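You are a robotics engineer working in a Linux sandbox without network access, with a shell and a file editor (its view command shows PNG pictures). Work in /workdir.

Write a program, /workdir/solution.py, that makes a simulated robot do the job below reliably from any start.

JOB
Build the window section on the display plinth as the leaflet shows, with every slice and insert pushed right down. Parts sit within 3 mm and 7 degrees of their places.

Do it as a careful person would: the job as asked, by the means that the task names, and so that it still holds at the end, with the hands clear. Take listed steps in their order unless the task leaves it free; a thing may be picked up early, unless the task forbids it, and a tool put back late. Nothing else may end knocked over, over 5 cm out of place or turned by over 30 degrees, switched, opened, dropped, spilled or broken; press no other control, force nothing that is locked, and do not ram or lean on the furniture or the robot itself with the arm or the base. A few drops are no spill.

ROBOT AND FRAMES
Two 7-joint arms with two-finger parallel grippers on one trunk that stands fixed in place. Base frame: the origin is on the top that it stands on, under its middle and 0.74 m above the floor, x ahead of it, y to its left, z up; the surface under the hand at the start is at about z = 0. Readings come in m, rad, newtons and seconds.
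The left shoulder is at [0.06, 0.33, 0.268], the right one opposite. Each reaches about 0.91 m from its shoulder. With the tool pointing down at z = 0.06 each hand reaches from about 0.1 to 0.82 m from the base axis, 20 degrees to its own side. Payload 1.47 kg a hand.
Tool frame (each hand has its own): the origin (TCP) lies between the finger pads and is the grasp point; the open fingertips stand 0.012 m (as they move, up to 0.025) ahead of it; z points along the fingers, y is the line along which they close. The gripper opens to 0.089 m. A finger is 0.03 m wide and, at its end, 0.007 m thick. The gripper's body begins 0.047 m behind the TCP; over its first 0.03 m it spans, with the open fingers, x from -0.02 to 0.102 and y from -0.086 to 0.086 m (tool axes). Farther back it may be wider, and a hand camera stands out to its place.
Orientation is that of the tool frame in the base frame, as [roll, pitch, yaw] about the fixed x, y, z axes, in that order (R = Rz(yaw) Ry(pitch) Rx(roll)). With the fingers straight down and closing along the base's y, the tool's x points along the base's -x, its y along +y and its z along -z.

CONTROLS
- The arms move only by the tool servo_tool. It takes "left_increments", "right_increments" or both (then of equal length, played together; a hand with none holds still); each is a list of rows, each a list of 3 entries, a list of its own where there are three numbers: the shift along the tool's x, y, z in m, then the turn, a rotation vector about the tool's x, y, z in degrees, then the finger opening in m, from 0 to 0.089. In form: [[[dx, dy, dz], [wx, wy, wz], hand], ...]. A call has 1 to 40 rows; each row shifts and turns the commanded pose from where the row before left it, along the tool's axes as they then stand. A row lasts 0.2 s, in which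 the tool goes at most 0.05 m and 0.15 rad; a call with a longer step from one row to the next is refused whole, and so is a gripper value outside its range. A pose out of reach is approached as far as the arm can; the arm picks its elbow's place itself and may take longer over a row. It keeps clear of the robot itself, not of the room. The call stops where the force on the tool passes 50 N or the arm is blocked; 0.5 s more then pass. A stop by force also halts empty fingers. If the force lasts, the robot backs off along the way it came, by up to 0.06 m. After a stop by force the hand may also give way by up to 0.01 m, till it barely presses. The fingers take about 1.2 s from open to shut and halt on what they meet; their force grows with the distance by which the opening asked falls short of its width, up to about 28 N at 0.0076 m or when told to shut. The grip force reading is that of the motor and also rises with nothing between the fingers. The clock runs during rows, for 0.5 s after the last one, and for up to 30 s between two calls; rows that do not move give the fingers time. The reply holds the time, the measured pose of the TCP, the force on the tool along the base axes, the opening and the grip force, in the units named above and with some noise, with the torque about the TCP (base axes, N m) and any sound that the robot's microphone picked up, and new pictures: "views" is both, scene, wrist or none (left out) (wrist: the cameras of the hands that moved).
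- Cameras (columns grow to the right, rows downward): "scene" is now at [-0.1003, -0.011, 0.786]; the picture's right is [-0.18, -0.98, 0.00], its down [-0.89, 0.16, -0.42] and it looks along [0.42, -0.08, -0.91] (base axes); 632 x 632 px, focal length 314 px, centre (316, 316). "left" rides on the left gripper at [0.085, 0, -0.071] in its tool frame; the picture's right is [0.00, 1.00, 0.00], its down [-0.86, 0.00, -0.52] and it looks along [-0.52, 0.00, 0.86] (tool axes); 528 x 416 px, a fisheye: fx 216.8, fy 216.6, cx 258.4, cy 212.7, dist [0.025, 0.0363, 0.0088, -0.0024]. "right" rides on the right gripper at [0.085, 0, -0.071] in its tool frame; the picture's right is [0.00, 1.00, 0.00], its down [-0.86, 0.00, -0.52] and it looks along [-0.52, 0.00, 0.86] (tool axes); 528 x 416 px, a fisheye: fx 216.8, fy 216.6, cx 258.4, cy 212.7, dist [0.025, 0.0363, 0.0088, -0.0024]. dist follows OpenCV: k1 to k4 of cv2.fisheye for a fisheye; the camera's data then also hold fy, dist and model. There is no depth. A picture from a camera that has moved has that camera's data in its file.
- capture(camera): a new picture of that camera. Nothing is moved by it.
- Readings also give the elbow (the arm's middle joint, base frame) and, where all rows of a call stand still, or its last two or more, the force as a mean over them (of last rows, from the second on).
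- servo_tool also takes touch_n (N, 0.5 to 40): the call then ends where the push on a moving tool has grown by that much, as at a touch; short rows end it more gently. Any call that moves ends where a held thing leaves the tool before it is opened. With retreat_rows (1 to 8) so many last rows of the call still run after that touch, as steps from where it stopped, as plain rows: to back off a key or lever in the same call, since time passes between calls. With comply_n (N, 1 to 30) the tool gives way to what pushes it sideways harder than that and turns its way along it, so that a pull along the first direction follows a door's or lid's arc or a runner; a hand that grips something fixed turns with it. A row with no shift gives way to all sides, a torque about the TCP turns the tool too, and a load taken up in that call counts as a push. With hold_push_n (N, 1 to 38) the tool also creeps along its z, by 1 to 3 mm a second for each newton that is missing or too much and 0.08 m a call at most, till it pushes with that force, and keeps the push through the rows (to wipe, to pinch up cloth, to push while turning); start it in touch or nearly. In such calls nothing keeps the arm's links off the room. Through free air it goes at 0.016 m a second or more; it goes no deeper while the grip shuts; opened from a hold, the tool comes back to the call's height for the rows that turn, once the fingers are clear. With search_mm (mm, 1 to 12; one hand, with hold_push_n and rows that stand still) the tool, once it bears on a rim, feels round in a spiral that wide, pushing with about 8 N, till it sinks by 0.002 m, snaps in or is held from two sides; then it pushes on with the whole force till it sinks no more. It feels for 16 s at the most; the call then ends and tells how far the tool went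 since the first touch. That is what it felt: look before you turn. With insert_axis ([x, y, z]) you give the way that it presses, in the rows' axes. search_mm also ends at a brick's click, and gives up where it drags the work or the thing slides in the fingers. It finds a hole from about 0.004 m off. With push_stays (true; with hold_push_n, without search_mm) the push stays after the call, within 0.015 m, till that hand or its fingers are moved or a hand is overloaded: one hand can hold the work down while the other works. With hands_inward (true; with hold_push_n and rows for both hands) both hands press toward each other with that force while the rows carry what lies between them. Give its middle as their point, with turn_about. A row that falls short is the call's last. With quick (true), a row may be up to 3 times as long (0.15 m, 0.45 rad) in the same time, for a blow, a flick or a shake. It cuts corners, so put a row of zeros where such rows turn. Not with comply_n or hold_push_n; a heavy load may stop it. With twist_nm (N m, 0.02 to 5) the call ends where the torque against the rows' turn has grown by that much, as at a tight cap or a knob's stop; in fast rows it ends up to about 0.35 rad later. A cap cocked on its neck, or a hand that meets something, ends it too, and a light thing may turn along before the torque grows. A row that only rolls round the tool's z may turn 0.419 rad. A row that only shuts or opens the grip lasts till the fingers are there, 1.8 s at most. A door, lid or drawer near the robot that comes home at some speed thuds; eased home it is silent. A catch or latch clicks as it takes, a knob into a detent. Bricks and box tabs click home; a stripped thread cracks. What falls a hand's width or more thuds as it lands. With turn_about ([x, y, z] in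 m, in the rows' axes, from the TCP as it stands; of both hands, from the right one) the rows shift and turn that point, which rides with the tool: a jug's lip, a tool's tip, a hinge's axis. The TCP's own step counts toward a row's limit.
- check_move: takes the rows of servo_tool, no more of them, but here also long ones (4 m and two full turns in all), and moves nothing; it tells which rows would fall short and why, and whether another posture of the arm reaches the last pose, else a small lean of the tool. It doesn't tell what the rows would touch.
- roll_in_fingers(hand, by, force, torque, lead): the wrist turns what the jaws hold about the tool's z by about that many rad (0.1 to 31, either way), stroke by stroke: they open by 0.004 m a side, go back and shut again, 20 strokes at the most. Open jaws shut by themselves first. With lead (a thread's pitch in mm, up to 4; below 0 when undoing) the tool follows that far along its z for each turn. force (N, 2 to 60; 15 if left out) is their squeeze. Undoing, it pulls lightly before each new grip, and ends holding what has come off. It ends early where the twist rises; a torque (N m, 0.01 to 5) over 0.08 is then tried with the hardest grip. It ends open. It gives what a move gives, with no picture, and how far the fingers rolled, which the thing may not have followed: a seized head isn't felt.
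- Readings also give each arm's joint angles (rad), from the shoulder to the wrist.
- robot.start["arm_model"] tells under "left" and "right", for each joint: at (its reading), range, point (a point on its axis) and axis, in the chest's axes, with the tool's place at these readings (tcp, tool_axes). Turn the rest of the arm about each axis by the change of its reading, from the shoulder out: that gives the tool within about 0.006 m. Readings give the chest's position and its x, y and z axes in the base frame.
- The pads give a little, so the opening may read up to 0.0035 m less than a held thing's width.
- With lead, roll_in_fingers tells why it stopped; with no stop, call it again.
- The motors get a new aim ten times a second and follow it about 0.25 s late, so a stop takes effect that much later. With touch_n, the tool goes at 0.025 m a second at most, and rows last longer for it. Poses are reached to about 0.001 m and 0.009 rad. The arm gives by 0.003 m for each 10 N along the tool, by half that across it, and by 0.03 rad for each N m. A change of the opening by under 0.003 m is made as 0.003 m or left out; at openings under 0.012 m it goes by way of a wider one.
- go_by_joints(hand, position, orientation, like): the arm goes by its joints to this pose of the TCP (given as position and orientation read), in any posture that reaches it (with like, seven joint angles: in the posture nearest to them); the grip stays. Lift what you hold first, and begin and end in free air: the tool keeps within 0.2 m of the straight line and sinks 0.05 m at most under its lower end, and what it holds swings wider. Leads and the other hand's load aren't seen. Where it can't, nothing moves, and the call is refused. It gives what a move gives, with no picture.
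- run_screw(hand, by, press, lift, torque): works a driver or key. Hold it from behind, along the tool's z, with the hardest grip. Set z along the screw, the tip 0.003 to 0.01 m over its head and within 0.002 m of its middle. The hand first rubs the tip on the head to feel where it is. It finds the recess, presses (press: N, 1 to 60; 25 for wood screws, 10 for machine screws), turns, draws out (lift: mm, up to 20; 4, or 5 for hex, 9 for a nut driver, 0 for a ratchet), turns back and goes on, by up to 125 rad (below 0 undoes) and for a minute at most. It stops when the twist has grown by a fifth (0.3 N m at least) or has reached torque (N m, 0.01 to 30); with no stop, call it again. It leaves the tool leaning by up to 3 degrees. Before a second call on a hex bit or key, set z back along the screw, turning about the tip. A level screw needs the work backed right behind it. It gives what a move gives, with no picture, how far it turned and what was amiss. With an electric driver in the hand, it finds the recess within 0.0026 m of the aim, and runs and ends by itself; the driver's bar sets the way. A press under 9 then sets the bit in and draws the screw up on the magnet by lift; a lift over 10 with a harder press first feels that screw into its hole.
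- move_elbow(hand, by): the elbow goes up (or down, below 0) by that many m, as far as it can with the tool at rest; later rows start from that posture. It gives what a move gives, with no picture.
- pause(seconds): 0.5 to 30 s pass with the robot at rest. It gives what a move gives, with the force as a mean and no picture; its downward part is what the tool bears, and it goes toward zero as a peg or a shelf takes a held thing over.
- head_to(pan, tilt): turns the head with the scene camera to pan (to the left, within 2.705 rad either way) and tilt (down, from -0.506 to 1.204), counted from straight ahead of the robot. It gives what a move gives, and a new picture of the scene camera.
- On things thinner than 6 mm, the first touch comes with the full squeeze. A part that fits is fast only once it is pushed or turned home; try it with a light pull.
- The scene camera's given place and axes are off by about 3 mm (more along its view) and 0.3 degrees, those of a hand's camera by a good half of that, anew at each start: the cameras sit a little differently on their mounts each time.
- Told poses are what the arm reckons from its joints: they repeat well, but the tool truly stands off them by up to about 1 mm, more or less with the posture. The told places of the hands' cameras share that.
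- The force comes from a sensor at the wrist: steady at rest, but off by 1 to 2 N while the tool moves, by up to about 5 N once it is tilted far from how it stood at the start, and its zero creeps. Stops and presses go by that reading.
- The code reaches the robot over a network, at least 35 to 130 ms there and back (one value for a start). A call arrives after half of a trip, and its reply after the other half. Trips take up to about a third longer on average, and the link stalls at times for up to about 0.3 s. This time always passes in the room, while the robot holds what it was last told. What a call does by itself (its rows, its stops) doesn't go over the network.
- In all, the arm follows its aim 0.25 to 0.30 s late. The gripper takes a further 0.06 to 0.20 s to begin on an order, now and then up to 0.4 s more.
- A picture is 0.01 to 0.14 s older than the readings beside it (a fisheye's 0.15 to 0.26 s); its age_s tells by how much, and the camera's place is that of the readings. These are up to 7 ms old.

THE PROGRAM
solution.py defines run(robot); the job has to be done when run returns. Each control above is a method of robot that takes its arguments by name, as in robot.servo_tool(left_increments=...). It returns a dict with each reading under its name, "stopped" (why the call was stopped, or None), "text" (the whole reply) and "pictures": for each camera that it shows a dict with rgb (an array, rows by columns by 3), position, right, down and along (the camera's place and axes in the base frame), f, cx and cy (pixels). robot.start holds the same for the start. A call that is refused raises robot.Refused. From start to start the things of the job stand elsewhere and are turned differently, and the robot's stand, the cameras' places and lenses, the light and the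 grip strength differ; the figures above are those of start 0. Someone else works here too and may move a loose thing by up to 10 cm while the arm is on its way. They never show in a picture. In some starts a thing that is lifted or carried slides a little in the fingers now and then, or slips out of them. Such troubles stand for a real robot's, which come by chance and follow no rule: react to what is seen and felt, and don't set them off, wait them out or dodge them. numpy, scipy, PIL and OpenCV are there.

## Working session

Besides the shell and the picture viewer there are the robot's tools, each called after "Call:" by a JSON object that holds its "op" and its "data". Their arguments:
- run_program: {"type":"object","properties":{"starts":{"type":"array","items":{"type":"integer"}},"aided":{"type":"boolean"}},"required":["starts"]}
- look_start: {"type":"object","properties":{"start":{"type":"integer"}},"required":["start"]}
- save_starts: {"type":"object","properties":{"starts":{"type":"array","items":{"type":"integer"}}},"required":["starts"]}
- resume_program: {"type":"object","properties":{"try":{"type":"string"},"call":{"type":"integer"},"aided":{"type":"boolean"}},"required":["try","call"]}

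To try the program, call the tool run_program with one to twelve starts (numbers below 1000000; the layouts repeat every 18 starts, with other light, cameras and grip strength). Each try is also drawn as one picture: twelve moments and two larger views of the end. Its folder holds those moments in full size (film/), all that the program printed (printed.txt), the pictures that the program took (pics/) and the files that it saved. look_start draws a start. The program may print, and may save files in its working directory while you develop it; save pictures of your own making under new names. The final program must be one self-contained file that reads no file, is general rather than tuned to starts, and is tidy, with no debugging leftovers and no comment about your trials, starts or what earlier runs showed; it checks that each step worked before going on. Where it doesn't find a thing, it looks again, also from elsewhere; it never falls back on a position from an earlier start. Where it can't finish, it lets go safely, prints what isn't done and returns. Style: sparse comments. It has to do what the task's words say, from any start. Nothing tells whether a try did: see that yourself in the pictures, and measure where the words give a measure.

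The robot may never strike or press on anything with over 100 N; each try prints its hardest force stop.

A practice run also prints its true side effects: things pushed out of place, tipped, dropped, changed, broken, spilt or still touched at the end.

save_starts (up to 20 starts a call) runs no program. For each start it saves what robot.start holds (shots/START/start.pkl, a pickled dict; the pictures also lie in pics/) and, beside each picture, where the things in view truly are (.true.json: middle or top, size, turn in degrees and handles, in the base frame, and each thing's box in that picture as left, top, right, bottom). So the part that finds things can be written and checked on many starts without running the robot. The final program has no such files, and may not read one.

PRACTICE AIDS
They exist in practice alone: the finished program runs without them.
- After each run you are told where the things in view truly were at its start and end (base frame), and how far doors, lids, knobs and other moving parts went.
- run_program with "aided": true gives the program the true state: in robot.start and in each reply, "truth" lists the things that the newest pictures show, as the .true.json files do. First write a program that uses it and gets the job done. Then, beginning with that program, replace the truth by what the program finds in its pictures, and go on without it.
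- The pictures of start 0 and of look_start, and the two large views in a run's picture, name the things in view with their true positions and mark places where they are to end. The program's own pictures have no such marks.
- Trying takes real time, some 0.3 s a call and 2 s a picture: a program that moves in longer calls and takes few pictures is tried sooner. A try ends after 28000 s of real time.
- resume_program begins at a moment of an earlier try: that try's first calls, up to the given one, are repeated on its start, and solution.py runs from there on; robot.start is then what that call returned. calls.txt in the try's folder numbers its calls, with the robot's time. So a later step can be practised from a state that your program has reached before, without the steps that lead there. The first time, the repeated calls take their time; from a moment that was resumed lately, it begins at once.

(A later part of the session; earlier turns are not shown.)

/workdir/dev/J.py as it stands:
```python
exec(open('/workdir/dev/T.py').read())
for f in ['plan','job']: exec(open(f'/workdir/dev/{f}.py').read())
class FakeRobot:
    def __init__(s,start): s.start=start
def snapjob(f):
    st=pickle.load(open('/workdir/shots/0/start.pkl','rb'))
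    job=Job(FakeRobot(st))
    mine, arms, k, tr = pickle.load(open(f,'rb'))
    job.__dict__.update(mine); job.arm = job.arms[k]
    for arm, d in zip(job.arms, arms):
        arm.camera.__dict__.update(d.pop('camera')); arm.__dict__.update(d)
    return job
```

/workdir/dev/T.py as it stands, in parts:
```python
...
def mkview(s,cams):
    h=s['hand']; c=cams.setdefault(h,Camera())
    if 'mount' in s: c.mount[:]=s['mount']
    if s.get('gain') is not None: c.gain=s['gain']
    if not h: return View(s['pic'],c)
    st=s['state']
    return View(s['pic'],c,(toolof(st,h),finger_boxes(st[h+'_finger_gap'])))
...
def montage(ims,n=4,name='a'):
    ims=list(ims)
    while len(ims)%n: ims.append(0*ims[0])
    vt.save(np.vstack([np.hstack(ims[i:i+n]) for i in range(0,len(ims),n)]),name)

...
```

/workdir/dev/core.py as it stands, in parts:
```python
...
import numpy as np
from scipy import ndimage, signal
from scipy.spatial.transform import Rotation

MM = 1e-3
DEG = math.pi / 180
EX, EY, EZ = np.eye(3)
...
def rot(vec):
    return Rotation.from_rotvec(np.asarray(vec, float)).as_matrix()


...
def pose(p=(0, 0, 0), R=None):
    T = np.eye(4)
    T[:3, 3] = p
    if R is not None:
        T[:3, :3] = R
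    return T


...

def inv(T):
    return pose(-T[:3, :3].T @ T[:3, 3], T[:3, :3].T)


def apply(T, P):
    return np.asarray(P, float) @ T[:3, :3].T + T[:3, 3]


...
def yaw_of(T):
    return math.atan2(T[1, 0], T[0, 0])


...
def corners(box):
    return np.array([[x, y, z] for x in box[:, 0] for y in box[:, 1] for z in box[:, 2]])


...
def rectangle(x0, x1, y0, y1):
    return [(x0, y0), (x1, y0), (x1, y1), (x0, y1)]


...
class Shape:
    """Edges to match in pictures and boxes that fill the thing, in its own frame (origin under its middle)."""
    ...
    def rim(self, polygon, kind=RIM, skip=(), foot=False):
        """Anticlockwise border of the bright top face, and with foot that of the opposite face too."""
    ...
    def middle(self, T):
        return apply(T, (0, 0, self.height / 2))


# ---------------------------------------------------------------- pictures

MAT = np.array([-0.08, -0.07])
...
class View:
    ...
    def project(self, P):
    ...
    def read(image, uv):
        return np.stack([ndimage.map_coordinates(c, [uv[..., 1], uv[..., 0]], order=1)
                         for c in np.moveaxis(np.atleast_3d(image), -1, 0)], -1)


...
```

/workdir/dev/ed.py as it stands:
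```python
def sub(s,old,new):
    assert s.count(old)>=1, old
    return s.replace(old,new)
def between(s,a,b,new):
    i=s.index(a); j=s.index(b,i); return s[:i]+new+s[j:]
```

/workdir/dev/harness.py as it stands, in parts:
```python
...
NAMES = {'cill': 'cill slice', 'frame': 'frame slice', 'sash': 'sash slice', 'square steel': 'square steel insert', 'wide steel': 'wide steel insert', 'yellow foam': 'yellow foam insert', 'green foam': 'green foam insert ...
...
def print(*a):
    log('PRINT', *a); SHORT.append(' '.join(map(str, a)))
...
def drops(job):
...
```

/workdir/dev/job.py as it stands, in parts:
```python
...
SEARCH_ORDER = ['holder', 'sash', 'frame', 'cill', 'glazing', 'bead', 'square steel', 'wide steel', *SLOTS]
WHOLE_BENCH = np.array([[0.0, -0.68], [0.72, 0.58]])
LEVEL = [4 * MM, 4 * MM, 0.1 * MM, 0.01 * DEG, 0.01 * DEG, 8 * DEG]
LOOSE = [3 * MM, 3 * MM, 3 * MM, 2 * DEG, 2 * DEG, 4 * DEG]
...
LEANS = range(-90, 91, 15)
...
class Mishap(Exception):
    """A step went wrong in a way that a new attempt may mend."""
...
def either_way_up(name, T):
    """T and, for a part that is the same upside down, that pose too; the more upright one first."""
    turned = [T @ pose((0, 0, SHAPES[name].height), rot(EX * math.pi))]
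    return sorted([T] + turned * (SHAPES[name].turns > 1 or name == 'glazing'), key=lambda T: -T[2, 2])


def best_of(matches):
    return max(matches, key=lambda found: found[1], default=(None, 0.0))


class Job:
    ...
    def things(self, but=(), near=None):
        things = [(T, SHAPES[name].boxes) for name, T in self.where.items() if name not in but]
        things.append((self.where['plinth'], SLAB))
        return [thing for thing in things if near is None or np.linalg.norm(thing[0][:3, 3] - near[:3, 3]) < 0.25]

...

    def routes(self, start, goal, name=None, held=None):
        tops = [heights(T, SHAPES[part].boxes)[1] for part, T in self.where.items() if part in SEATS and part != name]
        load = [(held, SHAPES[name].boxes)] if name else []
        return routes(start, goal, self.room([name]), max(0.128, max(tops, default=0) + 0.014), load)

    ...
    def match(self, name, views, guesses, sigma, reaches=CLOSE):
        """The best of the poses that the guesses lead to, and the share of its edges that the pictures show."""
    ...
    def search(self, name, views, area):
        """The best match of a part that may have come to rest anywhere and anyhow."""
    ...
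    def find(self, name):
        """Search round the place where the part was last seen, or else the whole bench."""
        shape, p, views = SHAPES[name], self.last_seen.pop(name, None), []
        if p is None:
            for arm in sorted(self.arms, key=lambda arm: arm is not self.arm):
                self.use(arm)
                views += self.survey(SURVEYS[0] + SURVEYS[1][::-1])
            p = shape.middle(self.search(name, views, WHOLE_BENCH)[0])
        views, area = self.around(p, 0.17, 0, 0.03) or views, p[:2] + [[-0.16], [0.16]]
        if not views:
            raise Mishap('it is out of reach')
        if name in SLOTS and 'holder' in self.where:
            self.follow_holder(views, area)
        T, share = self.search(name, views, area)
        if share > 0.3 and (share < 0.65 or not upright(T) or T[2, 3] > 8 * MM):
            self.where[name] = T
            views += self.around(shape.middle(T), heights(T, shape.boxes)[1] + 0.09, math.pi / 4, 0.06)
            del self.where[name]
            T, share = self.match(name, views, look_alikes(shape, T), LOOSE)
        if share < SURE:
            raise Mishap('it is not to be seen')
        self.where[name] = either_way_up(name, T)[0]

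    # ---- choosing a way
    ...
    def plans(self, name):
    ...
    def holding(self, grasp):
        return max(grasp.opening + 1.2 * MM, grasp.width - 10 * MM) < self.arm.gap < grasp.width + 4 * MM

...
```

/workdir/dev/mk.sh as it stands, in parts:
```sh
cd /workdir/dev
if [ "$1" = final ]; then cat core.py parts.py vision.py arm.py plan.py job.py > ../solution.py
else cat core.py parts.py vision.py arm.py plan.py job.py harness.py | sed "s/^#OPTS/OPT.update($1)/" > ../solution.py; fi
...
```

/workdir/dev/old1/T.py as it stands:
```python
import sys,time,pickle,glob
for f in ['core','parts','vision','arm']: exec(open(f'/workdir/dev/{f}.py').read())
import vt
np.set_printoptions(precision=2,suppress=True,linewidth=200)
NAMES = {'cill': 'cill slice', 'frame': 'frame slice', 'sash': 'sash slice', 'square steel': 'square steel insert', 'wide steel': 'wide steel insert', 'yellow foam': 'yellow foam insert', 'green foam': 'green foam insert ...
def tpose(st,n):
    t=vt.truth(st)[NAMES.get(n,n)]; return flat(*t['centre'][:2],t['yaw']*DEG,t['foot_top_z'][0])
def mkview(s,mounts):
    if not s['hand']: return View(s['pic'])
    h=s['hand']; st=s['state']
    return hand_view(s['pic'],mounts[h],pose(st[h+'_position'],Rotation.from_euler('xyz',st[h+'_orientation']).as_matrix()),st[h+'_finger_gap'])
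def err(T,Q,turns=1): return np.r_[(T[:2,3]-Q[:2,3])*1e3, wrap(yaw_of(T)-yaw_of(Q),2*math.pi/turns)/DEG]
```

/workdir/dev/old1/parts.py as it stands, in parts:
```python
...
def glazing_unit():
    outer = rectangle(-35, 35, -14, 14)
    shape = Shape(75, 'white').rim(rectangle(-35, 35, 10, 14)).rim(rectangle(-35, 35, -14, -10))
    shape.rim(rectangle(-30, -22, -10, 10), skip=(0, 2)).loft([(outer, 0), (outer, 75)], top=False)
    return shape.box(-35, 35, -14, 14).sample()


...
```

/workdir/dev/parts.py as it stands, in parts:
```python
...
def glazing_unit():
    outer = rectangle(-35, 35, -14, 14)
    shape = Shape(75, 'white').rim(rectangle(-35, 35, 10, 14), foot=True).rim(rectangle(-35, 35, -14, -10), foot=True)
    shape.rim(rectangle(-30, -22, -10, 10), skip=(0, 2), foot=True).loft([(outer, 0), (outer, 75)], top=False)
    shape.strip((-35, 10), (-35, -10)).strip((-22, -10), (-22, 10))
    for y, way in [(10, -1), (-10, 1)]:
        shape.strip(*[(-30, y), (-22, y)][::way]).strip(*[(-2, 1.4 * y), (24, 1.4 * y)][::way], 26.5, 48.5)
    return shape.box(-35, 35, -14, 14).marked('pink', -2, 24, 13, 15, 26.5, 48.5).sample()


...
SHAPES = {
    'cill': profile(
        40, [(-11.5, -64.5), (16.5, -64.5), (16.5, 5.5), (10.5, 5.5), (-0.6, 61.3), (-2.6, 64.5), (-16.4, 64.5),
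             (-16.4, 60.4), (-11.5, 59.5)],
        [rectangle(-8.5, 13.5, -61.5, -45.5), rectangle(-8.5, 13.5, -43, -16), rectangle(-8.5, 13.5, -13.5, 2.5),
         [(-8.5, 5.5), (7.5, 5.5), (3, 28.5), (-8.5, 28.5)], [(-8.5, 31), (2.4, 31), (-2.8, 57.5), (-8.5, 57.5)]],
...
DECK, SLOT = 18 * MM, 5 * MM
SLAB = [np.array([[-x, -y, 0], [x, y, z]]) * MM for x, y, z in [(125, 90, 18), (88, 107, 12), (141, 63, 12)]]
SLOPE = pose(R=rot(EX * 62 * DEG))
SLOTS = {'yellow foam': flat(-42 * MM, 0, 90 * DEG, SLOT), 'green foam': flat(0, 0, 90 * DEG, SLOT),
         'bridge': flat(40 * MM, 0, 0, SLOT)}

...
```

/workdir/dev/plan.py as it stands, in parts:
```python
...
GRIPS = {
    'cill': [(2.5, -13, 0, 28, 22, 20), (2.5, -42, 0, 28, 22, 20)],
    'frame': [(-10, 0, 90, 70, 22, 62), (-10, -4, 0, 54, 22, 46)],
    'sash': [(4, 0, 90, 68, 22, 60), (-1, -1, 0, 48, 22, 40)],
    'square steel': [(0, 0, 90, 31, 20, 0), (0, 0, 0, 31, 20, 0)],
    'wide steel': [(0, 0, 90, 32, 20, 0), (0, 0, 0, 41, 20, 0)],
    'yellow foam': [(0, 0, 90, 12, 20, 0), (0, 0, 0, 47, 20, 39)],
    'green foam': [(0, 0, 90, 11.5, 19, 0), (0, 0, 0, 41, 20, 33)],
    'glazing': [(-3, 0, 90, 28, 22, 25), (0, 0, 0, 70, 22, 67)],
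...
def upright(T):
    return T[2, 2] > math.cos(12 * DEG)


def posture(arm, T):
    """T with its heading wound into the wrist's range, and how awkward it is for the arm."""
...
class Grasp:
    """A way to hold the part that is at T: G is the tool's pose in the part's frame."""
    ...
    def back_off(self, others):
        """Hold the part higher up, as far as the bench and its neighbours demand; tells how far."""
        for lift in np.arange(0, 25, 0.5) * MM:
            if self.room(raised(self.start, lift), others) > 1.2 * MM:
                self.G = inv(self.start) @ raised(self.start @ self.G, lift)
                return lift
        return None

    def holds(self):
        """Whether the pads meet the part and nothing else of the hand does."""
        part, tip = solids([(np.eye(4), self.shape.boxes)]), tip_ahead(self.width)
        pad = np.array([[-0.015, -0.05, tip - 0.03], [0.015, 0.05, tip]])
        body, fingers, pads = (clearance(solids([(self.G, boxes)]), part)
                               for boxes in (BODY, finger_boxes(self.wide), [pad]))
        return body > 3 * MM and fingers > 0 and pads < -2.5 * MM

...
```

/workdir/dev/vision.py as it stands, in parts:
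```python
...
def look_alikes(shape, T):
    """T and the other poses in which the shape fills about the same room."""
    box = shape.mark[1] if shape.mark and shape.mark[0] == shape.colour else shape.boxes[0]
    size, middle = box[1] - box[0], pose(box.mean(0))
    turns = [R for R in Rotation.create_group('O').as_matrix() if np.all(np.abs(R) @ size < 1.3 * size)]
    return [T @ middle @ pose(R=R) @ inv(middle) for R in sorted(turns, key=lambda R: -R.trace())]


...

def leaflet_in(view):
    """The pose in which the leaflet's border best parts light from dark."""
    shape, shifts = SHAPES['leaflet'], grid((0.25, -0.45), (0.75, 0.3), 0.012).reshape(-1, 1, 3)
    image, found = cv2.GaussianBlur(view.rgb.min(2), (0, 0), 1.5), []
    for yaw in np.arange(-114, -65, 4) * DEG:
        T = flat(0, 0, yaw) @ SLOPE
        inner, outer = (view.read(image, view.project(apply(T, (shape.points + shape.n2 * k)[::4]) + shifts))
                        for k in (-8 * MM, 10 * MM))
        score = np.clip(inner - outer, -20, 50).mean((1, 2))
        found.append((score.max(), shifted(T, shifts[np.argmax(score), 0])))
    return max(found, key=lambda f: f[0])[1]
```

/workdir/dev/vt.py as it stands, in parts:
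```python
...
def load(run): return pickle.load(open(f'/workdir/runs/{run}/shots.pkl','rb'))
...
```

View /workdir/v/a.png

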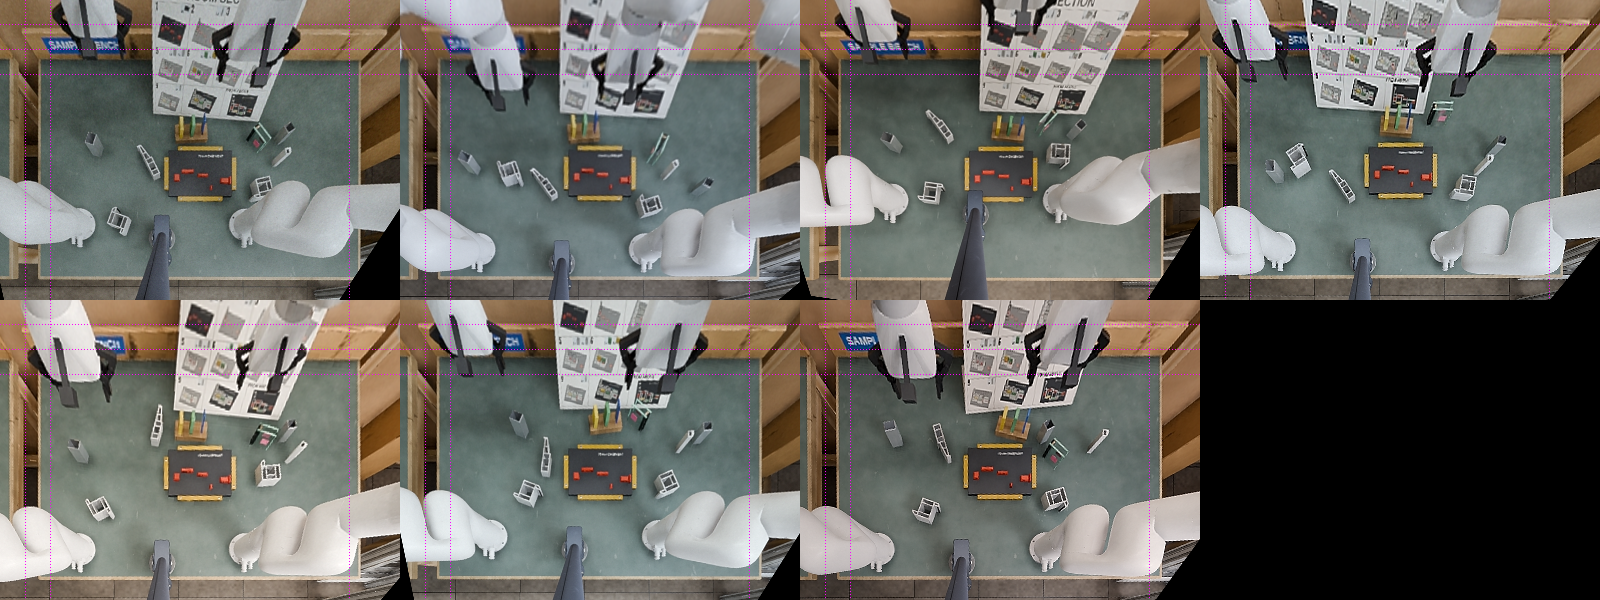

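```bash
cd /workdir/runs; grep -v "locate\|no go" 035_start3/log.txt | cut -c1-170 | sed -n 4,110p
```

```text
[65 124] --- green foam right cost 1.3 w 0.0115 lean -15->-15 yaw -184->-56 short 0 final True up 1
[72 138]   match take green foam 2 q 0.75 moved [ 0.  -0.8  0.  -0.4  0.1 -0.1] err [-0.9  0.6 -0. ] yaw -0.5 tilt 0/0
[81 151] DROPPED green foam
[93 171]   search green foam q 0.70 err [-0.2  0.3 -0.3] yaw -0.3 tilt 39/39
[105 192]   match find green foam 8 q 0.67 moved [ -0.1  -0.1  80.    0.3 179.9   0.1] err [-0.2  0.4 -0.4] yaw -0.5 tilt 141/39
[105 192] FOUND green foam [ 524.5 -138.3   23.4] err [-0.2  0.4 -0.4] yaw -0.5 tilt 39/39
[107 192] --- green foam right cost 4.9 w 0.041 lean 9->-30 yaw -96->-90 short 0 final False up 1
[114 210]   match take green foam 2 q 0.68 moved [-0.1 -0.3 -0.2 -0.3 -0.3 -0.2] err [-0.5  0.2 -0.5] yaw -0.5 tilt 39/39
[121 219]   track green foam slid [-0.   0.1  1.  -0.1 -1.6 -0. ] q 0.47 err [ 0.8 -0.5 -0.3] yaw 0.7 tilt 41/41 gap 34.30
[123 223]   track green foam slid [-0.1  0.1 -0.5 -0.1  0.1 -0. ] q 0.54 err [ 0.5 -0.1 -0.9] yaw 1.3 tilt 1/2 gap 34.30
[125 226]   track green foam slid [-0.   0.1  0.1 -0.1  0.3 -0. ] q 0.56 err [ 0.8  0.6 -0.8] yaw 1.3 tilt 0/1 gap 34.30
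[125 226]   sight green foam [0. 0. 0. 0. 0. 0.] q [0.01]
[129 232]    lever [0. 0.] limit 12
[130 232]   track green foam slid [-0.   0.  -0.7 -0.   0.3  0. ] q 0.47 err [ 1.3  0.4 -0.4] yaw 1.3 tilt 0/0 gap 34.80
[145 256]   search green foam q 0.70 err [-0.9  0.5  0. ] yaw 1.1 tilt 0/0
[145 256] FOUND green foam [ 458.3 -400.3    0. ] err [-0.9  0.5  0. ] yaw 1.1 tilt 0/0
[147 256] --- yellow foam right cost 0.1 w 0.012 lean 0->-0 yaw -185->-100 short 0 final True up 1
[154 274]   match take yellow foam 2 q 0.42 moved [ 1.3  0.   0.  -2.1 -1.3 -5.3] err [-0.3 -0.1 -0. ] yaw -6.2 tilt 2/6
[154 274] PRINT yellow foam it is not where it was
[156 274] --- bead right cost 0.0 w 0.02 lean -0->0 yaw -181->-180 short 0 final True up 1
[158 279]   match take bead 1 q 0.85 moved [-0.1  0.3 -0.  -0.   0.   0.3] err [-0.1  0.4 -0.1] yaw 0.7 tilt 0/0
[168 294] DROPPED bead
[180 314]   search bead q 0.87 err [-0.5  0.1  0.4] yaw -0.4 tilt 90/90
[192 334]   match find bead 8 q 0.81 moved [ 0.  -0.3 -0.1 -0.2 -0.  -0.1] err [-0.6  0.1  0.5] yaw -0.4 tilt 90/90
[192 334] FOUND bead [ 331.4 -452.2   11.6] err [-0.6  0.1  0.5] yaw -0.4 tilt 90/90
[192 334] PRINT bead no arm can take it
[204 353]   search bead q 0.84 err [-0.6 -0.   0.3] yaw -0.1 tilt 90/90
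[216 374]   match find bead 8 q 0.79 moved [-0.1 -0.3  0.  -0.2  0.2  0.6] err [-0.6 -0.1  0.5] yaw -0.3 tilt 90/90
[216 374] FOUND bead [ 331.4 -452.4   11.4] err [-0.6 -0.1  0.5] yaw -0.3 tilt 90/90
[216 374] PRINT bead no arm can take it
[228 393]   search bead q 0.81 err [-0.5  0.1  0.6] yaw -0.1 tilt 90/90
[240 414]   match find bead 8 q 0.80 moved [-0.1 -0.2 -0.1 -0.3  0.1  0.4] err [-0.6  0.   0.6] yaw -0.2 tilt 90/90
[240 414] FOUND bead [ 331.4 -452.4   11.5] err [-0.6  0.   0.6] yaw -0.2 tilt 90/90
[240 414] PRINT bead no arm can take it
[252 433]   search bead q 0.84 err [-0.7  0.1  0.8] yaw -0.3 tilt 89/90
[264 455]   match find bead 8 q 0.82 moved [-0.1 -0.1  0.  -0.5  0.1  0.4] err [-0.7  0.1  0.5] yaw -0.3 tilt 90/90
[264 455] FOUND bead [ 331.3 -452.2   11.4] err [-0.7  0.1  0.5] yaw -0.3 tilt 90/90
[264 455] PRINT bead no arm can take it
[276 474]   search bead q 0.81 err [-0.6  0.   0.4] yaw -0.1 tilt 89/90
[288 495]   match find bead 8 q 0.80 moved [-0.1 -0.3 -0.  -0.4  0.1  0.5] err [-0.6  0.1  0.4] yaw -0.2 tilt 90/90
[288 495] FOUND bead [ 331.4 -452.3   11.3] err [-0.6  0.1  0.4] yaw -0.2 tilt 90/90
[288 495] PRINT bead no arm can take it
[300 514]   search bead q 0.85 err [-0.5  0.2  0.6] yaw -0.3 tilt 90/90
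[312 535]   match find bead 8 q 0.83 moved [ 0.1 -0.1 -0.  -0.3  0.1  0. ] err [-0.5  0.1  0.6] yaw -0.4 tilt 90/90
[312 535] FOUND bead [ 331.5 -452.2   11.6] err [-0.5  0.1  0.6] yaw -0.4 tilt 90/90
[312 535] PRINT bead no arm can take it
[314 535] --- glazing right cost 0.0 w 0.028 lean -0->0 yaw -91->-90 short 0 final True up 1
[316 542]   match take glazing 1 q 0.73 moved [ 0.3 -0.1  0.  -0.   0.   0.3] err [-1.   0.8 -0.5] yaw -0.4 tilt 0/0
[326 558] DROPPED glazing
[338 578]   search glazing q 0.58 err [-0.7  0.6 -0.1] yaw 0.2 tilt 90/90
[347 615]   match find glazing 7 q 0.56 moved [0.  0.4 0.1 0.2 0.1 0.1] err [-0.8  0.6  0.2] yaw 0.2 tilt 90/90
[347 615] FOUND glazing [ 537.7 -292.2   14. ] err [-0.8  0.6  0.2] yaw 0.2 tilt 90/90
[349 615] --- glazing right cost 8.7 w 0.07 lean 30->-60 yaw 1->-270 short 0 final False up 1
[356 634]   match take glazing 2 q 0.56 moved [ 0.4  0.  -0.3 -0.2 -0.3  0.6] err [-0.4  0.4  0.3] yaw -0.1 tilt 90/90
[361 642]   track glazing slid [-0.1 -0.1 -0.6 -0.2  0.1 -0.1] q 0.42 err [-0.7 -0.3  1. ] yaw 0.1 tilt 90/90 gap 69.90
[364 654]   track glazing slid [ 0.   0.2 -0.1 -0.2  0.3 -0. ] q 0.55 err [0.3 0.2 0.6] yaw -0.0 tilt 1/180 gap 69.90
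[366 658]   track glazing slid [ 0.   0.   0.3 -0.1 -0.  -0. ] q 0.55 err [0.4 0.6 0.4] yaw 0.4 tilt 0/180 gap 69.90
[366 658]   sight glazing [0. 0. 0. 0. 0. 0.] q [0.17]
[374 670]    creep 0.8:5 0.8:5 0.8:9 0.8:13 side [-1.4  0.6] xy [ 0.  -0.3] gap 69.90
[374 670]    lever [ 8.5 15.7] limit 12
[375 671]   track glazing slid [-0.1  0.2 -0.2 -0.   0.  -0. ] q 0.54 err [-0.2  0.9  0.4] yaw 0.0 tilt 0/180 gap 69.90
[390 694]   search glazing q 0.45 err [-0.1  0.8 -0.5] yaw 0.1 tilt 0/180
[402 741]   match find glazing 8 q 0.45 moved [-0.2 -0.  -0.2  0.1  0.   0. ] err [-0.3  0.7 -0.8] yaw 0.1 tilt 0/180
[402 741] PRINT glazing it is not to be seen
[452 814]   search glazing q 0.44 err [-0.5  0.8 -0.5] yaw -0.3 tilt 1/180
[466 867]   search glazing q 0.44 err [-0.2  0.8 -0.5] yaw 0.2 tilt 0/180
[478 915]   match find glazing 8 q 0.44 moved [-0.3 -0.1 -0.2  0.1  0.2 -0.1] err [-0.3  0.6 -0.7] yaw 0.1 tilt 0/180
[478 915] PRINT glazing it is not to be seen
[528 986]   search glazing q 0.46 err [-0.5  0.7 -0.6] yaw -0.3 tilt 1/180
[542 1039]   search glazing q 0.19 err [ -0.7   7.1 -16.5] yaw 0.9 tilt 167/180
[542 1039] PRINT glazing it is not to be seen
[592 1138]   search glazing q 0.45 err [-0.4  0.6 -0.4] yaw -0.2 tilt 1/180
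[606 1191]   search glazing q 0.21 err [ 21.4 -24.6 -32.3] yaw -178.8 tilt 175/180
[606 1191] PRINT glazing it is not to be seen
[656 1290]   search glazing q 0.46 err [-0.4  0.8 -0.8] yaw -0.4 tilt 0/180
[670 1343]   search glazing q 0.46 err [-0.1  0.5 -0.5] yaw -0.0 tilt 0/180
[682 1391]   match find glazing 8 q 0.45 moved [-0.3  0.1 -0.1  0.2  0.3 -0. ] err [-0.2  0.4 -0.6] yaw -0.0 tilt 0/180
[682 1391] FOUND glazing [ 379.6 -360.5   -0.1] err [-0.2  0.4 -0.6] yaw -0.0 tilt 0/180
[684 1391] --- square steel right cost 0.0 w 0.031 lean 0->-0 yaw -100->-100 short 0 final True up 1
[686 1398]   match take square steel 1 q 0.67 moved [-0.5  0.  -0.   0.   0.   0.2] err [-0.7  0.3 -0. ] yaw 0.2 tilt 0/0
[696 1415] DROPPED square steel
[708 1433]   search square steel q 0.69 err [ 0.1 -0.3  0.5] yaw 41.1 tilt 91/90
[720 1455]   match find square steel 8 q 0.65 moved [ -0.2   0.1  -0.1   1.3  -0.  179.7] err [-0.  -0.2  0.9] yaw 10.0 tilt 90/90
[720 1455] FOUND square steel [ 461.  -492.6   15.8] err [-0.  -0.2  0.9] yaw 10.0 tilt 90/90
[722 1455] --- square steel right cost 6.5 w 0.031 lean -45->45 yaw -111->-270 short 0 final False up 1
[729 1473]   match take square steel 2 q 0.75 moved [ 0.  -0.3  0.1 -0.   1.2  0.1] err [-0.4 -0.2  0.1] yaw 33.7 tilt 91/90
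[734 1481]   track square steel slid [-0.  -0.4  0.3  0.1  0.  -0.1] q 0.74 err [-0.1  0.5 -0.5] yaw 29.8 tilt 91/90 gap 30.70
[736 1490]   track square steel slid [ 0.   0.5 -0.8 -0.3  0.8  0.3] q 0.60 err [ 0.5  0.1 -0.1] yaw -0.1 tilt 1/1 gap 30.70
[738 1493]   track square steel slid [-0.2  0.1 -0.6 -0.  -1.7  0. ] q 0.56 err [0.2 0.3 1.7] yaw 0.0 tilt 2/2 gap 30.70
[738 1493]   sight square steel [0. 0. 0. 0. 0. 0.] q [0.15]
[746 1505]    creep 1.6:4 1.6:10 1.5:12 1.4:16 side [-0.9  1.1] xy [ 0.1 -0.3] gap 30.70
[746 1505]    lever [  0.7 -20.4] limit 12
[747 1506]   track square steel slid [-0.  -0.1 -0.2  0.  -0.2 -0. ] q 0.56 err [0.3 0.7 1.6] yaw 0.1 tilt 0/0 gap 30.70
[762 1528]   search square steel q 0.64 err [-0.2  0.7  0. ] yaw 0.3 tilt 0/0
[774 1549]   match find square steel 8 q 0.65 moved [-0.1 -0.1  0.3 -0.2  0.1 -0.1] err [-0.2  0.7  0.3] yaw 0.3 tilt 0/0
[774 1549] FOUND square steel [ 459.7 -480.4    0.3] err [-0.2  0.7  0.3] yaw 0.3 tilt 0/0
[778 1558] --- wide steel left cost 0.0 w 0.032 lean 0->-0 yaw 180->124 short 0 final True up 1
[780 1563]   match take wide steel 1 q 0.58 moved [ 0.5 -0.3 -0.  -0.  -0.   0.6] err [-0.1  0.9 -0. ] yaw -0.4 tilt 0/0
[790 1578] DROPPED wide steel
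[802 1598]   search wide steel q 0.73 err [-0.6  0.2  0.6] yaw -40.4 tilt 90/90
[814 1620]   match find wide steel 8 q 0.70 moved [ -0.1  -0.1  83.9   0.2 179.7   0.1] err [-0.5  0.2  0.7] yaw 30.5 tilt 90/90
[814 1620] FOUND wide steel [321.5 340.3  20.5] err [-0.5  0.2  0.7] yaw 30.5 tilt 90/90
[816 1620] --- wide steel left cost 6.8 w 0.032 lean 45->-45 yaw 180->135 short 0 final False up 1
[823 1640]   match take wide steel 2 q 0.70 moved [-0.   0.  -0.8 -0.  -0.   0.3] err [-1.3  0.3  0.7] yaw 59.0 tilt 90/90
[830 1650]   track wide steel slid [ 0.3 -0.3 -0.4  0.1  2.2 -0.1] q 0.48 err [ 0.6  0.8 -1.3] yaw -49.4 tilt 87/90 gap 32.00
[832 1656]   track wide steel slid [-0.5  0.2  0.5 -0.1 -0.7  0.1] q 0.87 err [ 1.1 -0.2 -0.4] yaw 0.5 tilt 2/0 gap 32.00
[834 1658]   track wide steel slid [-0.3 -0.   0.3 -0.1  0.3  0. ] q 0.89 err [ 0.9 -0.3 -1.6] yaw 0.6 tilt 0/2 gap 32.00
```

```bash
cd /workdir/dev; cat > t33.py <<'EOF'
exec(open('J.py').read())
run=sys.argv[1]; name=sys.argv[2]; A=pickle.load(open(f'../runs/{run}/shots.pkl','rb'))
ims=[]
for lo,hi in [map(int,a.split('-')) for a in sys.argv[3:]]:
  for s in [s for s in A if lo<s['call']<=hi][:4]:
    v=mkview(s,{}); t=s['truth'][NAMES[name]]
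    c=v.project(np.array(t['centre'])); size=65
    x,y=np.clip(c.astype(int),size,np.array(v.rgb.shape[1::-1])-size)
    ims.append(cv2.resize(np.clip(v.rgb[y-size:y+size,x-size:x+size],0,255).astype(np.uint8),None,fx=3,fy=3,interpolation=cv2.INTER_CUBIC))
montage(ims)
EOF
python3 t33.py 035_start3 glazing 314-317 376-390 390-402 327-338
```

```text
(no output)
```

View /workdir/v/a.png

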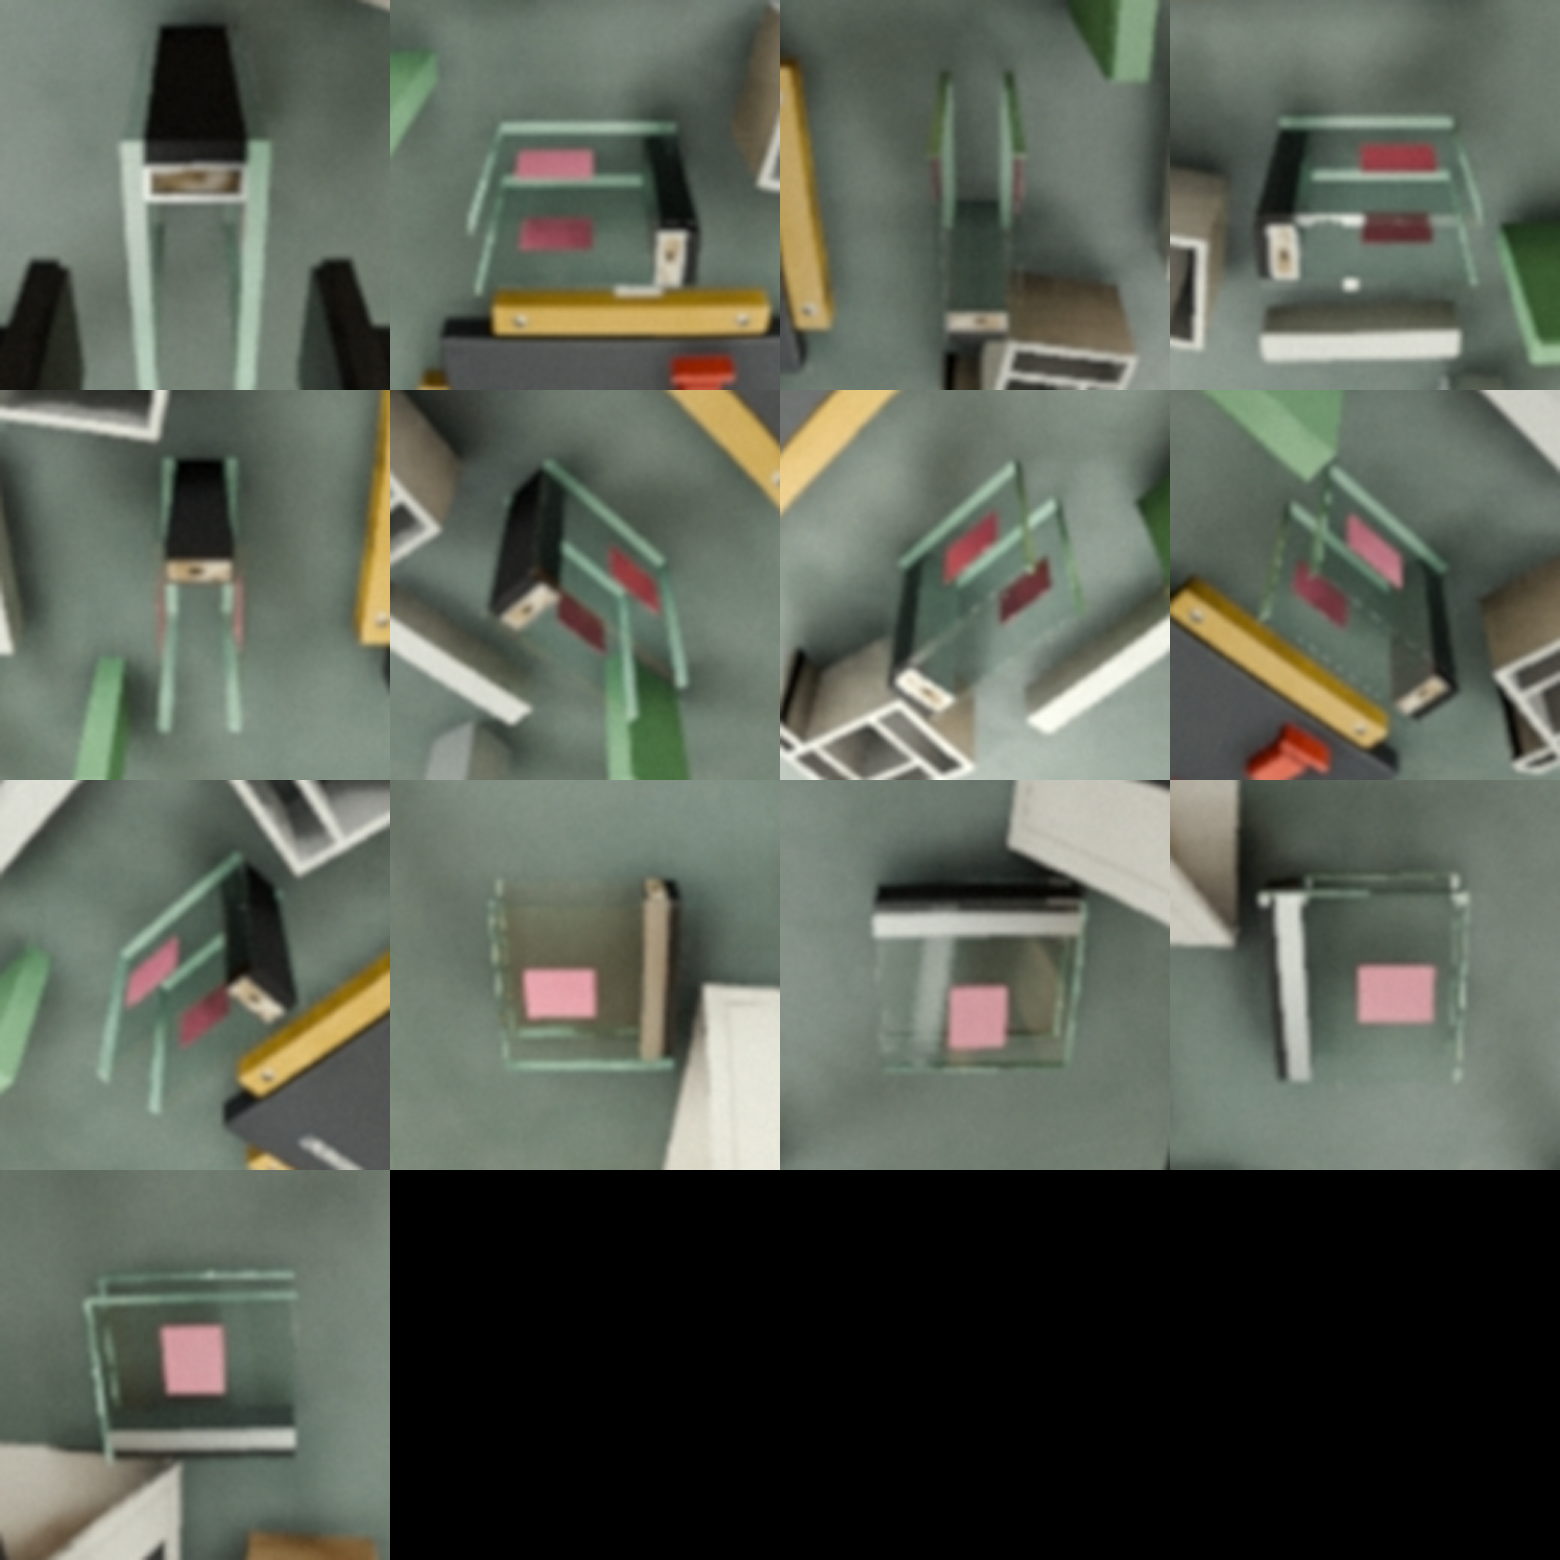

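```bash
cd /workdir/dev; cat > e1.py <<'EOF'
from ed import *
s=open('core.py').read()
s=sub(s,'''def inv(T):
    return pose(-T[:3, :3].T @ T[:3, 3], T[:3, :3].T)


''','')
s=sub(s,"from scipy import ndimage, signal\n","from numpy.linalg import inv\nfrom scipy import ndimage, signal\n")
open('core.py','w').write(s)
s=open('parts.py').read()
s=sub(s,"shape = Shape(75, 'white').rim(rectangle(-35, 35, 10, 14), foot=True).rim(rectangle(-35, 35, -14, -10), foot=True)",
 "shape = Shape(75, 'white').rim(rectangle(-35, 35, 10, 14)).rim(rectangle(-35, 35, -14, -10))")
s=sub(s,"SLAB = [np.array([[-x, -y, 0], [x, y, z]]) * MM for x, y, z in [(125, 90, 18), (88, 107, 12), (141, 63, 12)]]\n",
"""SLAB = [np.array([[-x, -y, 0], [x, y, z]]) * MM for x, y, z in [(125, 90, 18), (88, 107, 12), (141, 63, 12)]]
# The plinth is fixed to the bench, so the bench's top and the wall behind it are given in the plinth's frame.
TOP, WALL = np.array([[-0.58, -0.36, 0], [0.58, 0.4, 0]]), np.array([[-1, 0.45, 0], [1, 0.6, 1]])
""")
open('parts.py','w').write(s)
s=open('plan.py').read()
s=sub(s,"(0, 0, 0, 47, 20, 39)","(0, 0, 0, 47, 20, 32)")
s=sub(s,"(0, 0, 0, 41, 20, 33)","(0, 0, 0, 41, 20, 26)")
open('plan.py','w').write(s)
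s=open('job.py').read()
s=sub(s,"grasp.width - 10 * MM)","grasp.width - 13 * MM)")
s=sub(s,"things.append((self.where['plinth'], SLAB))","things.append((self.where['plinth'], SLAB + [WALL]))")
s=sub(s,"WHOLE_BENCH = np.array([[0.0, -0.68], [0.72, 0.58]])\n","")
s=sub(s,"WHOLE_BENCH","self.whole_bench()")
s=sub(s,"    def routes(self, start","""    def whole_bench(self):
        P = apply(self.where['plinth'], corners(TOP))[:, :2]
        return np.array([np.maximum(P.min(0), (-0.03, -1)), P.max(0)])

    def routes(self, start""")
s=sub(s," * (SHAPES[name].turns > 1 or name == 'glazing')"," * (SHAPES[name].turns > 1)")
s=sub(s,"""            p = shape.middle(self.search(name, views, self.whole_bench())[0])
""","""            T, share = self.search(name, views, self.whole_bench()) if views else (None, 0)
            if share < 0.25:
                raise Mishap('it is not to be seen')
            p = shape.middle(T)
""")
open('job.py','w').write(s)
EOF
python3 e1.py
cat > t34.py <<'EOF'
exec(open('J.py').read())
name='glazing'; shape=SHAPES[name]
job=Job(FakeRobot(pickle.load(open('/workdir/shots/0/start.pkl','rb'))))
cases=[]
for run,lo,hi in [('035_start3',327,338),('035_start3',327,347),('035_start3',376,402),('035_start0',508,520)]:
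    S=[s for s in pickle.load(open(f'../runs/{run}/shots.pkl','rb')) if lo<s['call']<=hi]; cases.append((S,S[-1]['truth'][NAMES[name]]))
for d in pickle.load(open('../v/drops.pkl','rb')):
    if d['name']==name: cases.append((d['first']+d['second'],d['t']))
for S,t in cases:
    cams={}; views=[mkview(s,cams) for s in S]; job.where={k:v for k,v in S[0]['where'].items() if k not in (name,)}
    W=job.where['plinth']; job.where['plinth']=pose(W[:3,3],Rotation.from_matrix(W[:3,:3]).as_matrix())
    p=np.array(t['centre']); area=p[:2]+[[-0.16],[0.16]]
    T,q=job.search(name,views[:4],area)
    def show(T,q): return f'q {q:.2f} err {(shape.middle(T)-t["centre"])/MM} tilt {math.acos(T[2,2])/DEG:.0f}/{t["tilt"]} yaw {yaw_of(T)/DEG:.0f}/{t["yaw"]} y-up {T[2,1]:.0f}'
    print(show(T,q))
    R=sorted([job.match(name,views,[g],LOOSE) for g in look_alikes(shape,T)],key=lambda r:-r[1])
    for r in R[:3]: print('     ',show(*r))
EOF
python3 t34.py
```

```text
q 0.59 err [-0.6  0.6 -0.1] tilt 90/90 yaw -89/-89.0 y-up 1
      q 0.62 err [-0.9  0.6 -0.2] tilt 90/90 yaw -89/-89.0 y-up -1
      q 0.59 err [-0.6  0.6 -0.1] tilt 90/90 yaw -89/-89.0 y-up 1
      q 0.36 err [-0.8 -0.2 -0.8] tilt 90/90 yaw 92/-89.0 y-up 1
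q 0.59 err [-0.6  0.6 -0.1] tilt 90/90 yaw -89/-89.0 y-up 1
      q 0.60 err [-0.9  0.6  0. ] tilt 90/90 yaw -89/-89.0 y-up -1
      q 0.57 err [-0.7  0.6  0.2] tilt 90/90 yaw -89/-89.0 y-up 1
      q 0.31 err [-0.3  1.8  0.9] tilt 89/90 yaw 91/-89.0 y-up 1
q 0.22 err [ -3.3   7.8 -19.3] tilt 175/180 yaw 13/0.0 y-up 0
      q 0.27 err [  1.5   5.5 -14.6] tilt 87/180 yaw 121/0.0 y-up 0
      q 0.27 err [  0.7   4.4 -16.2] tilt 93/180 yaw 131/0.0 y-up -0
      q 0.26 err [ -1.    5.1 -16.1] tilt 175/180 yaw 7/0.0 y-up 0
q 0.67 err [-0.3 -0.1 -0.5] tilt 90/90 yaw -143/-143.0 y-up 1
      q 0.67 err [-0.2 -0.2 -0.4] tilt 90/90 yaw -143/-143.0 y-up 1
      q 0.65 err [-0.3 -0.2 -0.5] tilt 90/90 yaw -143/-143.0 y-up -1
      q 0.41 err [-1.  -0.4 -1.1] tilt 90/90 yaw 37/-143.0 y-up -1
q 0.67 err [-0.7 -0.7 -0.6] tilt 90/90 yaw -142/-142.0 y-up 1
      q 0.66 err [-0.6 -0.8 -0.2] tilt 90/90 yaw -142/-142.0 y-up -1
      q 0.65 err [-0.6 -0.8 -0.2] tilt 90/90 yaw -142/-142.0 y-up 1
      q 0.34 err [-0.2 -0.7 -0.3] tilt 90/90 yaw 38/-142.0 y-up 1
q 0.72 err [ 0.4 -0.2 -0.6] tilt 0/0 yaw 157/157.0 y-up 0
      q 0.69 err [ 0.4 -0.3 -0.8] tilt 0/0 yaw 157/157.0 y-up -0
      q 0.66 err [ 0.3 -0.3 -0.6] tilt 180/0 yaw 157/157.0 y-up 0
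      q 0.57 err [ 0.1 -0.2 -0.8] tilt 0/0 yaw -23/157.0 y-up -0
q 0.58 err [-0.2  0.6  0.2] tilt 91/90 yaw -91/-91.0 y-up 1
      q 0.58 err [-1.   0.5  0.3] tilt 90/90 yaw -90/-91.0 y-up -1
      q 0.57 err [-0.6  0.6  0.2] tilt 90/90 yaw -91/-91.0 y-up 1
      q 0.32 err [-0.1  2.   1. ] tilt 89/90 yaw 89/-91.0 y-up 1
q 0.62 err [ 0.6 -0.3 -0.1] tilt 90/90 yaw 5/5.0 y-up 1
      q 0.65 err [ 0.6 -0.1  0.2] tilt 90/90 yaw 5/5.0 y-up 1
      q 0.63 err [ 0.6 -0.4  0.2] tilt 90/90 yaw 5/5.0 y-up -1
      q 0.34 err [ 0.3 -0.4  0.8] tilt 89/90 yaw -175/5.0 y-up -1
q 0.67 err [-0.9 -0.  -0.2] tilt 90/90 yaw 160/160.0 y-up 1
      q 0.67 err [-0.8  0.   0.1] tilt 90/90 yaw 160/160.0 y-up 1
      q 0.66 err [-0.7  0.3  0.2] tilt 90/90 yaw 160/160.0 y-up -1
      q 0.39 err [-1.3  0.1 -1.5] tilt 90/90 yaw -20/160.0 y-up -1
q 0.61 err [ 0.  -0.2 -1.2] tilt 90/90 yaw -2/-1.0 y-up 1
      q 0.60 err [ 0.3 -0.7 -0.5] tilt 90/90 yaw -1/-1.0 y-up -1
      q 0.59 err [ 0.3 -0.4 -0.4] tilt 90/90 yaw -1/-1.0 y-up 1
      q 0.35 err [ 0.6 -0.7 -0.4] tilt 90/90 yaw 178/-1.0 y-up 1
```

```bash
cd /workdir/dev; cat > e2.py <<'EOF'
from ed import *
s=open('vision.py').read()
s=sub(s,"def leaflet_in(view):",'''def pale_edges(views, T):
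    """How plainly the glazing at T shows the pale cut edges that its panes have at the top alone."""
    lines = np.array([[(x, y + k, 75) for x in range(-18, 33, 2) for y in (-12, 12)] for k in (-4.5, 0, 4.5)]) * MM
    total = 0
    for v in views:
        uv = v.project(apply(T, lines))
        left, middle, right = v.read(v.rgb[..., 1], uv)[..., 0]
        ridge = np.clip(middle - np.maximum(left, right), 0, 30) * v.read(v.clear, uv[1])[:, 0]
        total += ridge.mean()
    return total


def leaflet_in(view):''')
open('vision.py','w').write(s)
s=open('core.py').read()
s=sub(s,"""        return apply(T, (0, 0, self.height / 2))
""","""        return apply(T, (0, 0, self.height / 2))

    def upended(self, T):
        return T @ pose((0, 0, self.height), rot(EX * math.pi))
""")
open('core.py','w').write(s)
s=open('job.py').read()
s=between(s,"    turned = [T @ pose","\n\ndef best_of","""    return sorted([T] + [SHAPES[name].upended(T)] * (SHAPES[name].turns > 1), key=lambda T: -T[2, 2])
""")
s=sub(s,"""        self.where[name] = either_way_up(name, T)[0]
""","""        if name == 'glazing' and not upright(T):
            T = max(T, shape.upended(T), key=lambda T: pale_edges(views, T))
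        self.where[name] = either_way_up(name, T)[0]
""")
open('job.py','w').write(s)
s=open('t34.py').read()
s=between(s,"    R=sorted","    for r in R","    print('   ',pale_edges(views,T),pale_edges(views,shape.upended(T)))\n    R=[]\n")
open('t34.py','w').write(s)
EOF
python3 e2.py; python3 t34.py
```

```text
q 0.59 err [-0.6  0.6 -0.1] tilt 90/90 yaw -89/-89.0 y-up 1
    0.78480196 31.712963
q 0.59 err [-0.6  0.6 -0.1] tilt 90/90 yaw -89/-89.0 y-up 1
    1.8449097 76.19361
q 0.22 err [ -3.3   7.8 -19.3] tilt 175/180 yaw 13/0.0 y-up 0
    34.840218 7.9787984
q 0.67 err [-0.3 -0.1 -0.5] tilt 90/90 yaw -143/-143.0 y-up 1
    6.476309 1.8260517
q 0.67 err [-0.7 -0.7 -0.6] tilt 90/90 yaw -142/-142.0 y-up 1
    19.418562 3.094022
q 0.72 err [ 0.4 -0.2 -0.6] tilt 0/0 yaw 157/157.0 y-up 0
    240.0 28.158346
q 0.58 err [-0.2  0.6  0.2] tilt 91/90 yaw -91/-91.0 y-up 1
    2.323371 55.53731
q 0.62 err [ 0.6 -0.3 -0.1] tilt 90/90 yaw 5/5.0 y-up 1
    42.747204 2.9713156
q 0.67 err [-0.9 -0.  -0.2] tilt 90/90 yaw 160/160.0 y-up 1
    54.977684 4.9779415
q 0.61 err [ 0.  -0.2 -1.2] tilt 90/90 yaw -2/-1.0 y-up 1
    4.385742 58.540558
```

```bash
cd /workdir/dev; cat > t35.py <<'EOF'
exec(open('J.py').read())
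run=sys.argv[1]; lo,hi=int(sys.argv[2]),int(sys.argv[3]); name=sys.argv[4]
S=[s for s in pickle.load(open(f'../runs/{run}/shots.pkl','rb')) if lo<s['call']<=hi]
job=Job(FakeRobot(pickle.load(open('/workdir/shots/0/start.pkl','rb')))); job.where=dict(S[-1]['where'])
for k,T in job.where.items(): print(k,SHAPES[k].middle(T)/MM, T[:3,2])
def lean(T): return round(math.atan2(-T[2,0],-T[2,2])/DEG)
room=job.room([name]); T=job.where[name]
for (rank,grip),flip,l in itertools.product(enumerate(GRIPS[name]),(0,180),LEANS):
    g=Grasp(SHAPES[name],T,grip,flip,l,False)
    c=[posture(a,T@g.G)[1] for a in job.arms]
    if min(c)>30: continue
    lift=g.back_off(room)
    print(rank,flip,l,lean(T@g.G),np.array(c),lift,g.holds(),g.room(T,room))
P=job.plans(name); print(len(P))
EOF
python3 t35.py 035_start3 180 192 bead; python3 t30.py 035_start3 168 180 bead
```

```text
leaflet [603.6 -31.8   0. ] [-0.9  0.1  0.5]
plinth [ 359.3 -149.3   15. ] [-0. -0.  1.]
holder [ 530.1 -132.2   11. ] [-0. -0.  1.]
sash [386.9 241.7  30. ] [0. 0. 1.]
frame [ 284.3 -383.    24.8] [-0.  0.  1.]
cill [296.4  78.8  20.1] [0. 0. 1.]
glazing [ 554.1 -290.9   37.5] [-0. -0.  1.]
square steel [ 432.5 -503.3   37. ] [0. 0. 1.]
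wide steel [338.4 329.2  42. ] [ 0. -0.  1.]
bridge [ 526.6 -171.8   51.9] [0. 0. 1.]
green foam [ 458.1 -400.5   40. ] [-0. -0.  1.]
bead [ 376.5 -450.9   11.4] [1. 0. 0.]
0 0 -90 0 [0.  6.3] None True -0.00739305733547228
0 0 -75 15 [0.7 7.7] None True -0.02014535602237583
0 0 -60 30 [2.  9.7] None True -0.024430071610880497
0 0 -45 45 [ 2.4 10.9] None True -0.031452935002454996
0 180 30 -60 [ 3.3 11.7] None True -0.025213843802012074
0 180 45 -45 [2.1 9.9] None True -0.03145293500245501
0 180 60 -30 [1.5 8.5] None True -0.024430071610880497
0 180 75 -15 [1.2 7.3] None True -0.02014535602237582
0 180 90 0 [1.  6.4] None True -0.00739305733547228
1 0 -30 -53 [10.6 22.5] None True -0.0749894334859591
1 0 -15 -38 [ 9.8 20.6] None True -0.0749458681163665
1 0 0 -23 [ 9.1 18.8] None True -0.07490919320686987
1 0 15 -8 [ 8.2 16.9] None True -0.07489170280477436
1 0 30 7 [ 8.3 15.3] None True -0.07489679017032236
1 0 45 22 [ 9.3 14.5] None True -0.0749263793121123
1 0 60 37 [10.2 13.7] None True -0.07496418704380138
1 0 75 52 [28.3 30.4] None True -0.07500763683095521
1 180 -75 -52 [ 9.9 11.3] None True -0.07500763683095521
1 180 -60 -37 [ 9.  11.9] None True -0.0749641870438014
1 180 -45 -22 [ 8.5 13.1] None True -0.07492637931211231
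1 180 -30 -7 [ 8.1 14.6] None True -0.07489679017032236
1 180 -15 8 [ 8.4 16.5] None True -0.07489170280477435
1 180 0 23 [10. 19.] None True -0.07490919320686985
1 180 15 38 [10.9 21. ] None True -0.0749458681163665
0
[('around/circle bead', 171), ('around/circle bead', 174), ('around/circle bead', 177), ('around/circle bead', 180)]
{'name': 'bead slice', 'centre': [0.377, -0.451, 0.011], 'size': [0.02, 0.022, 0.09], 'yaw': -88.0, 'tilt': 90, 'foot_top_z': [0.0, 0.022]}
```

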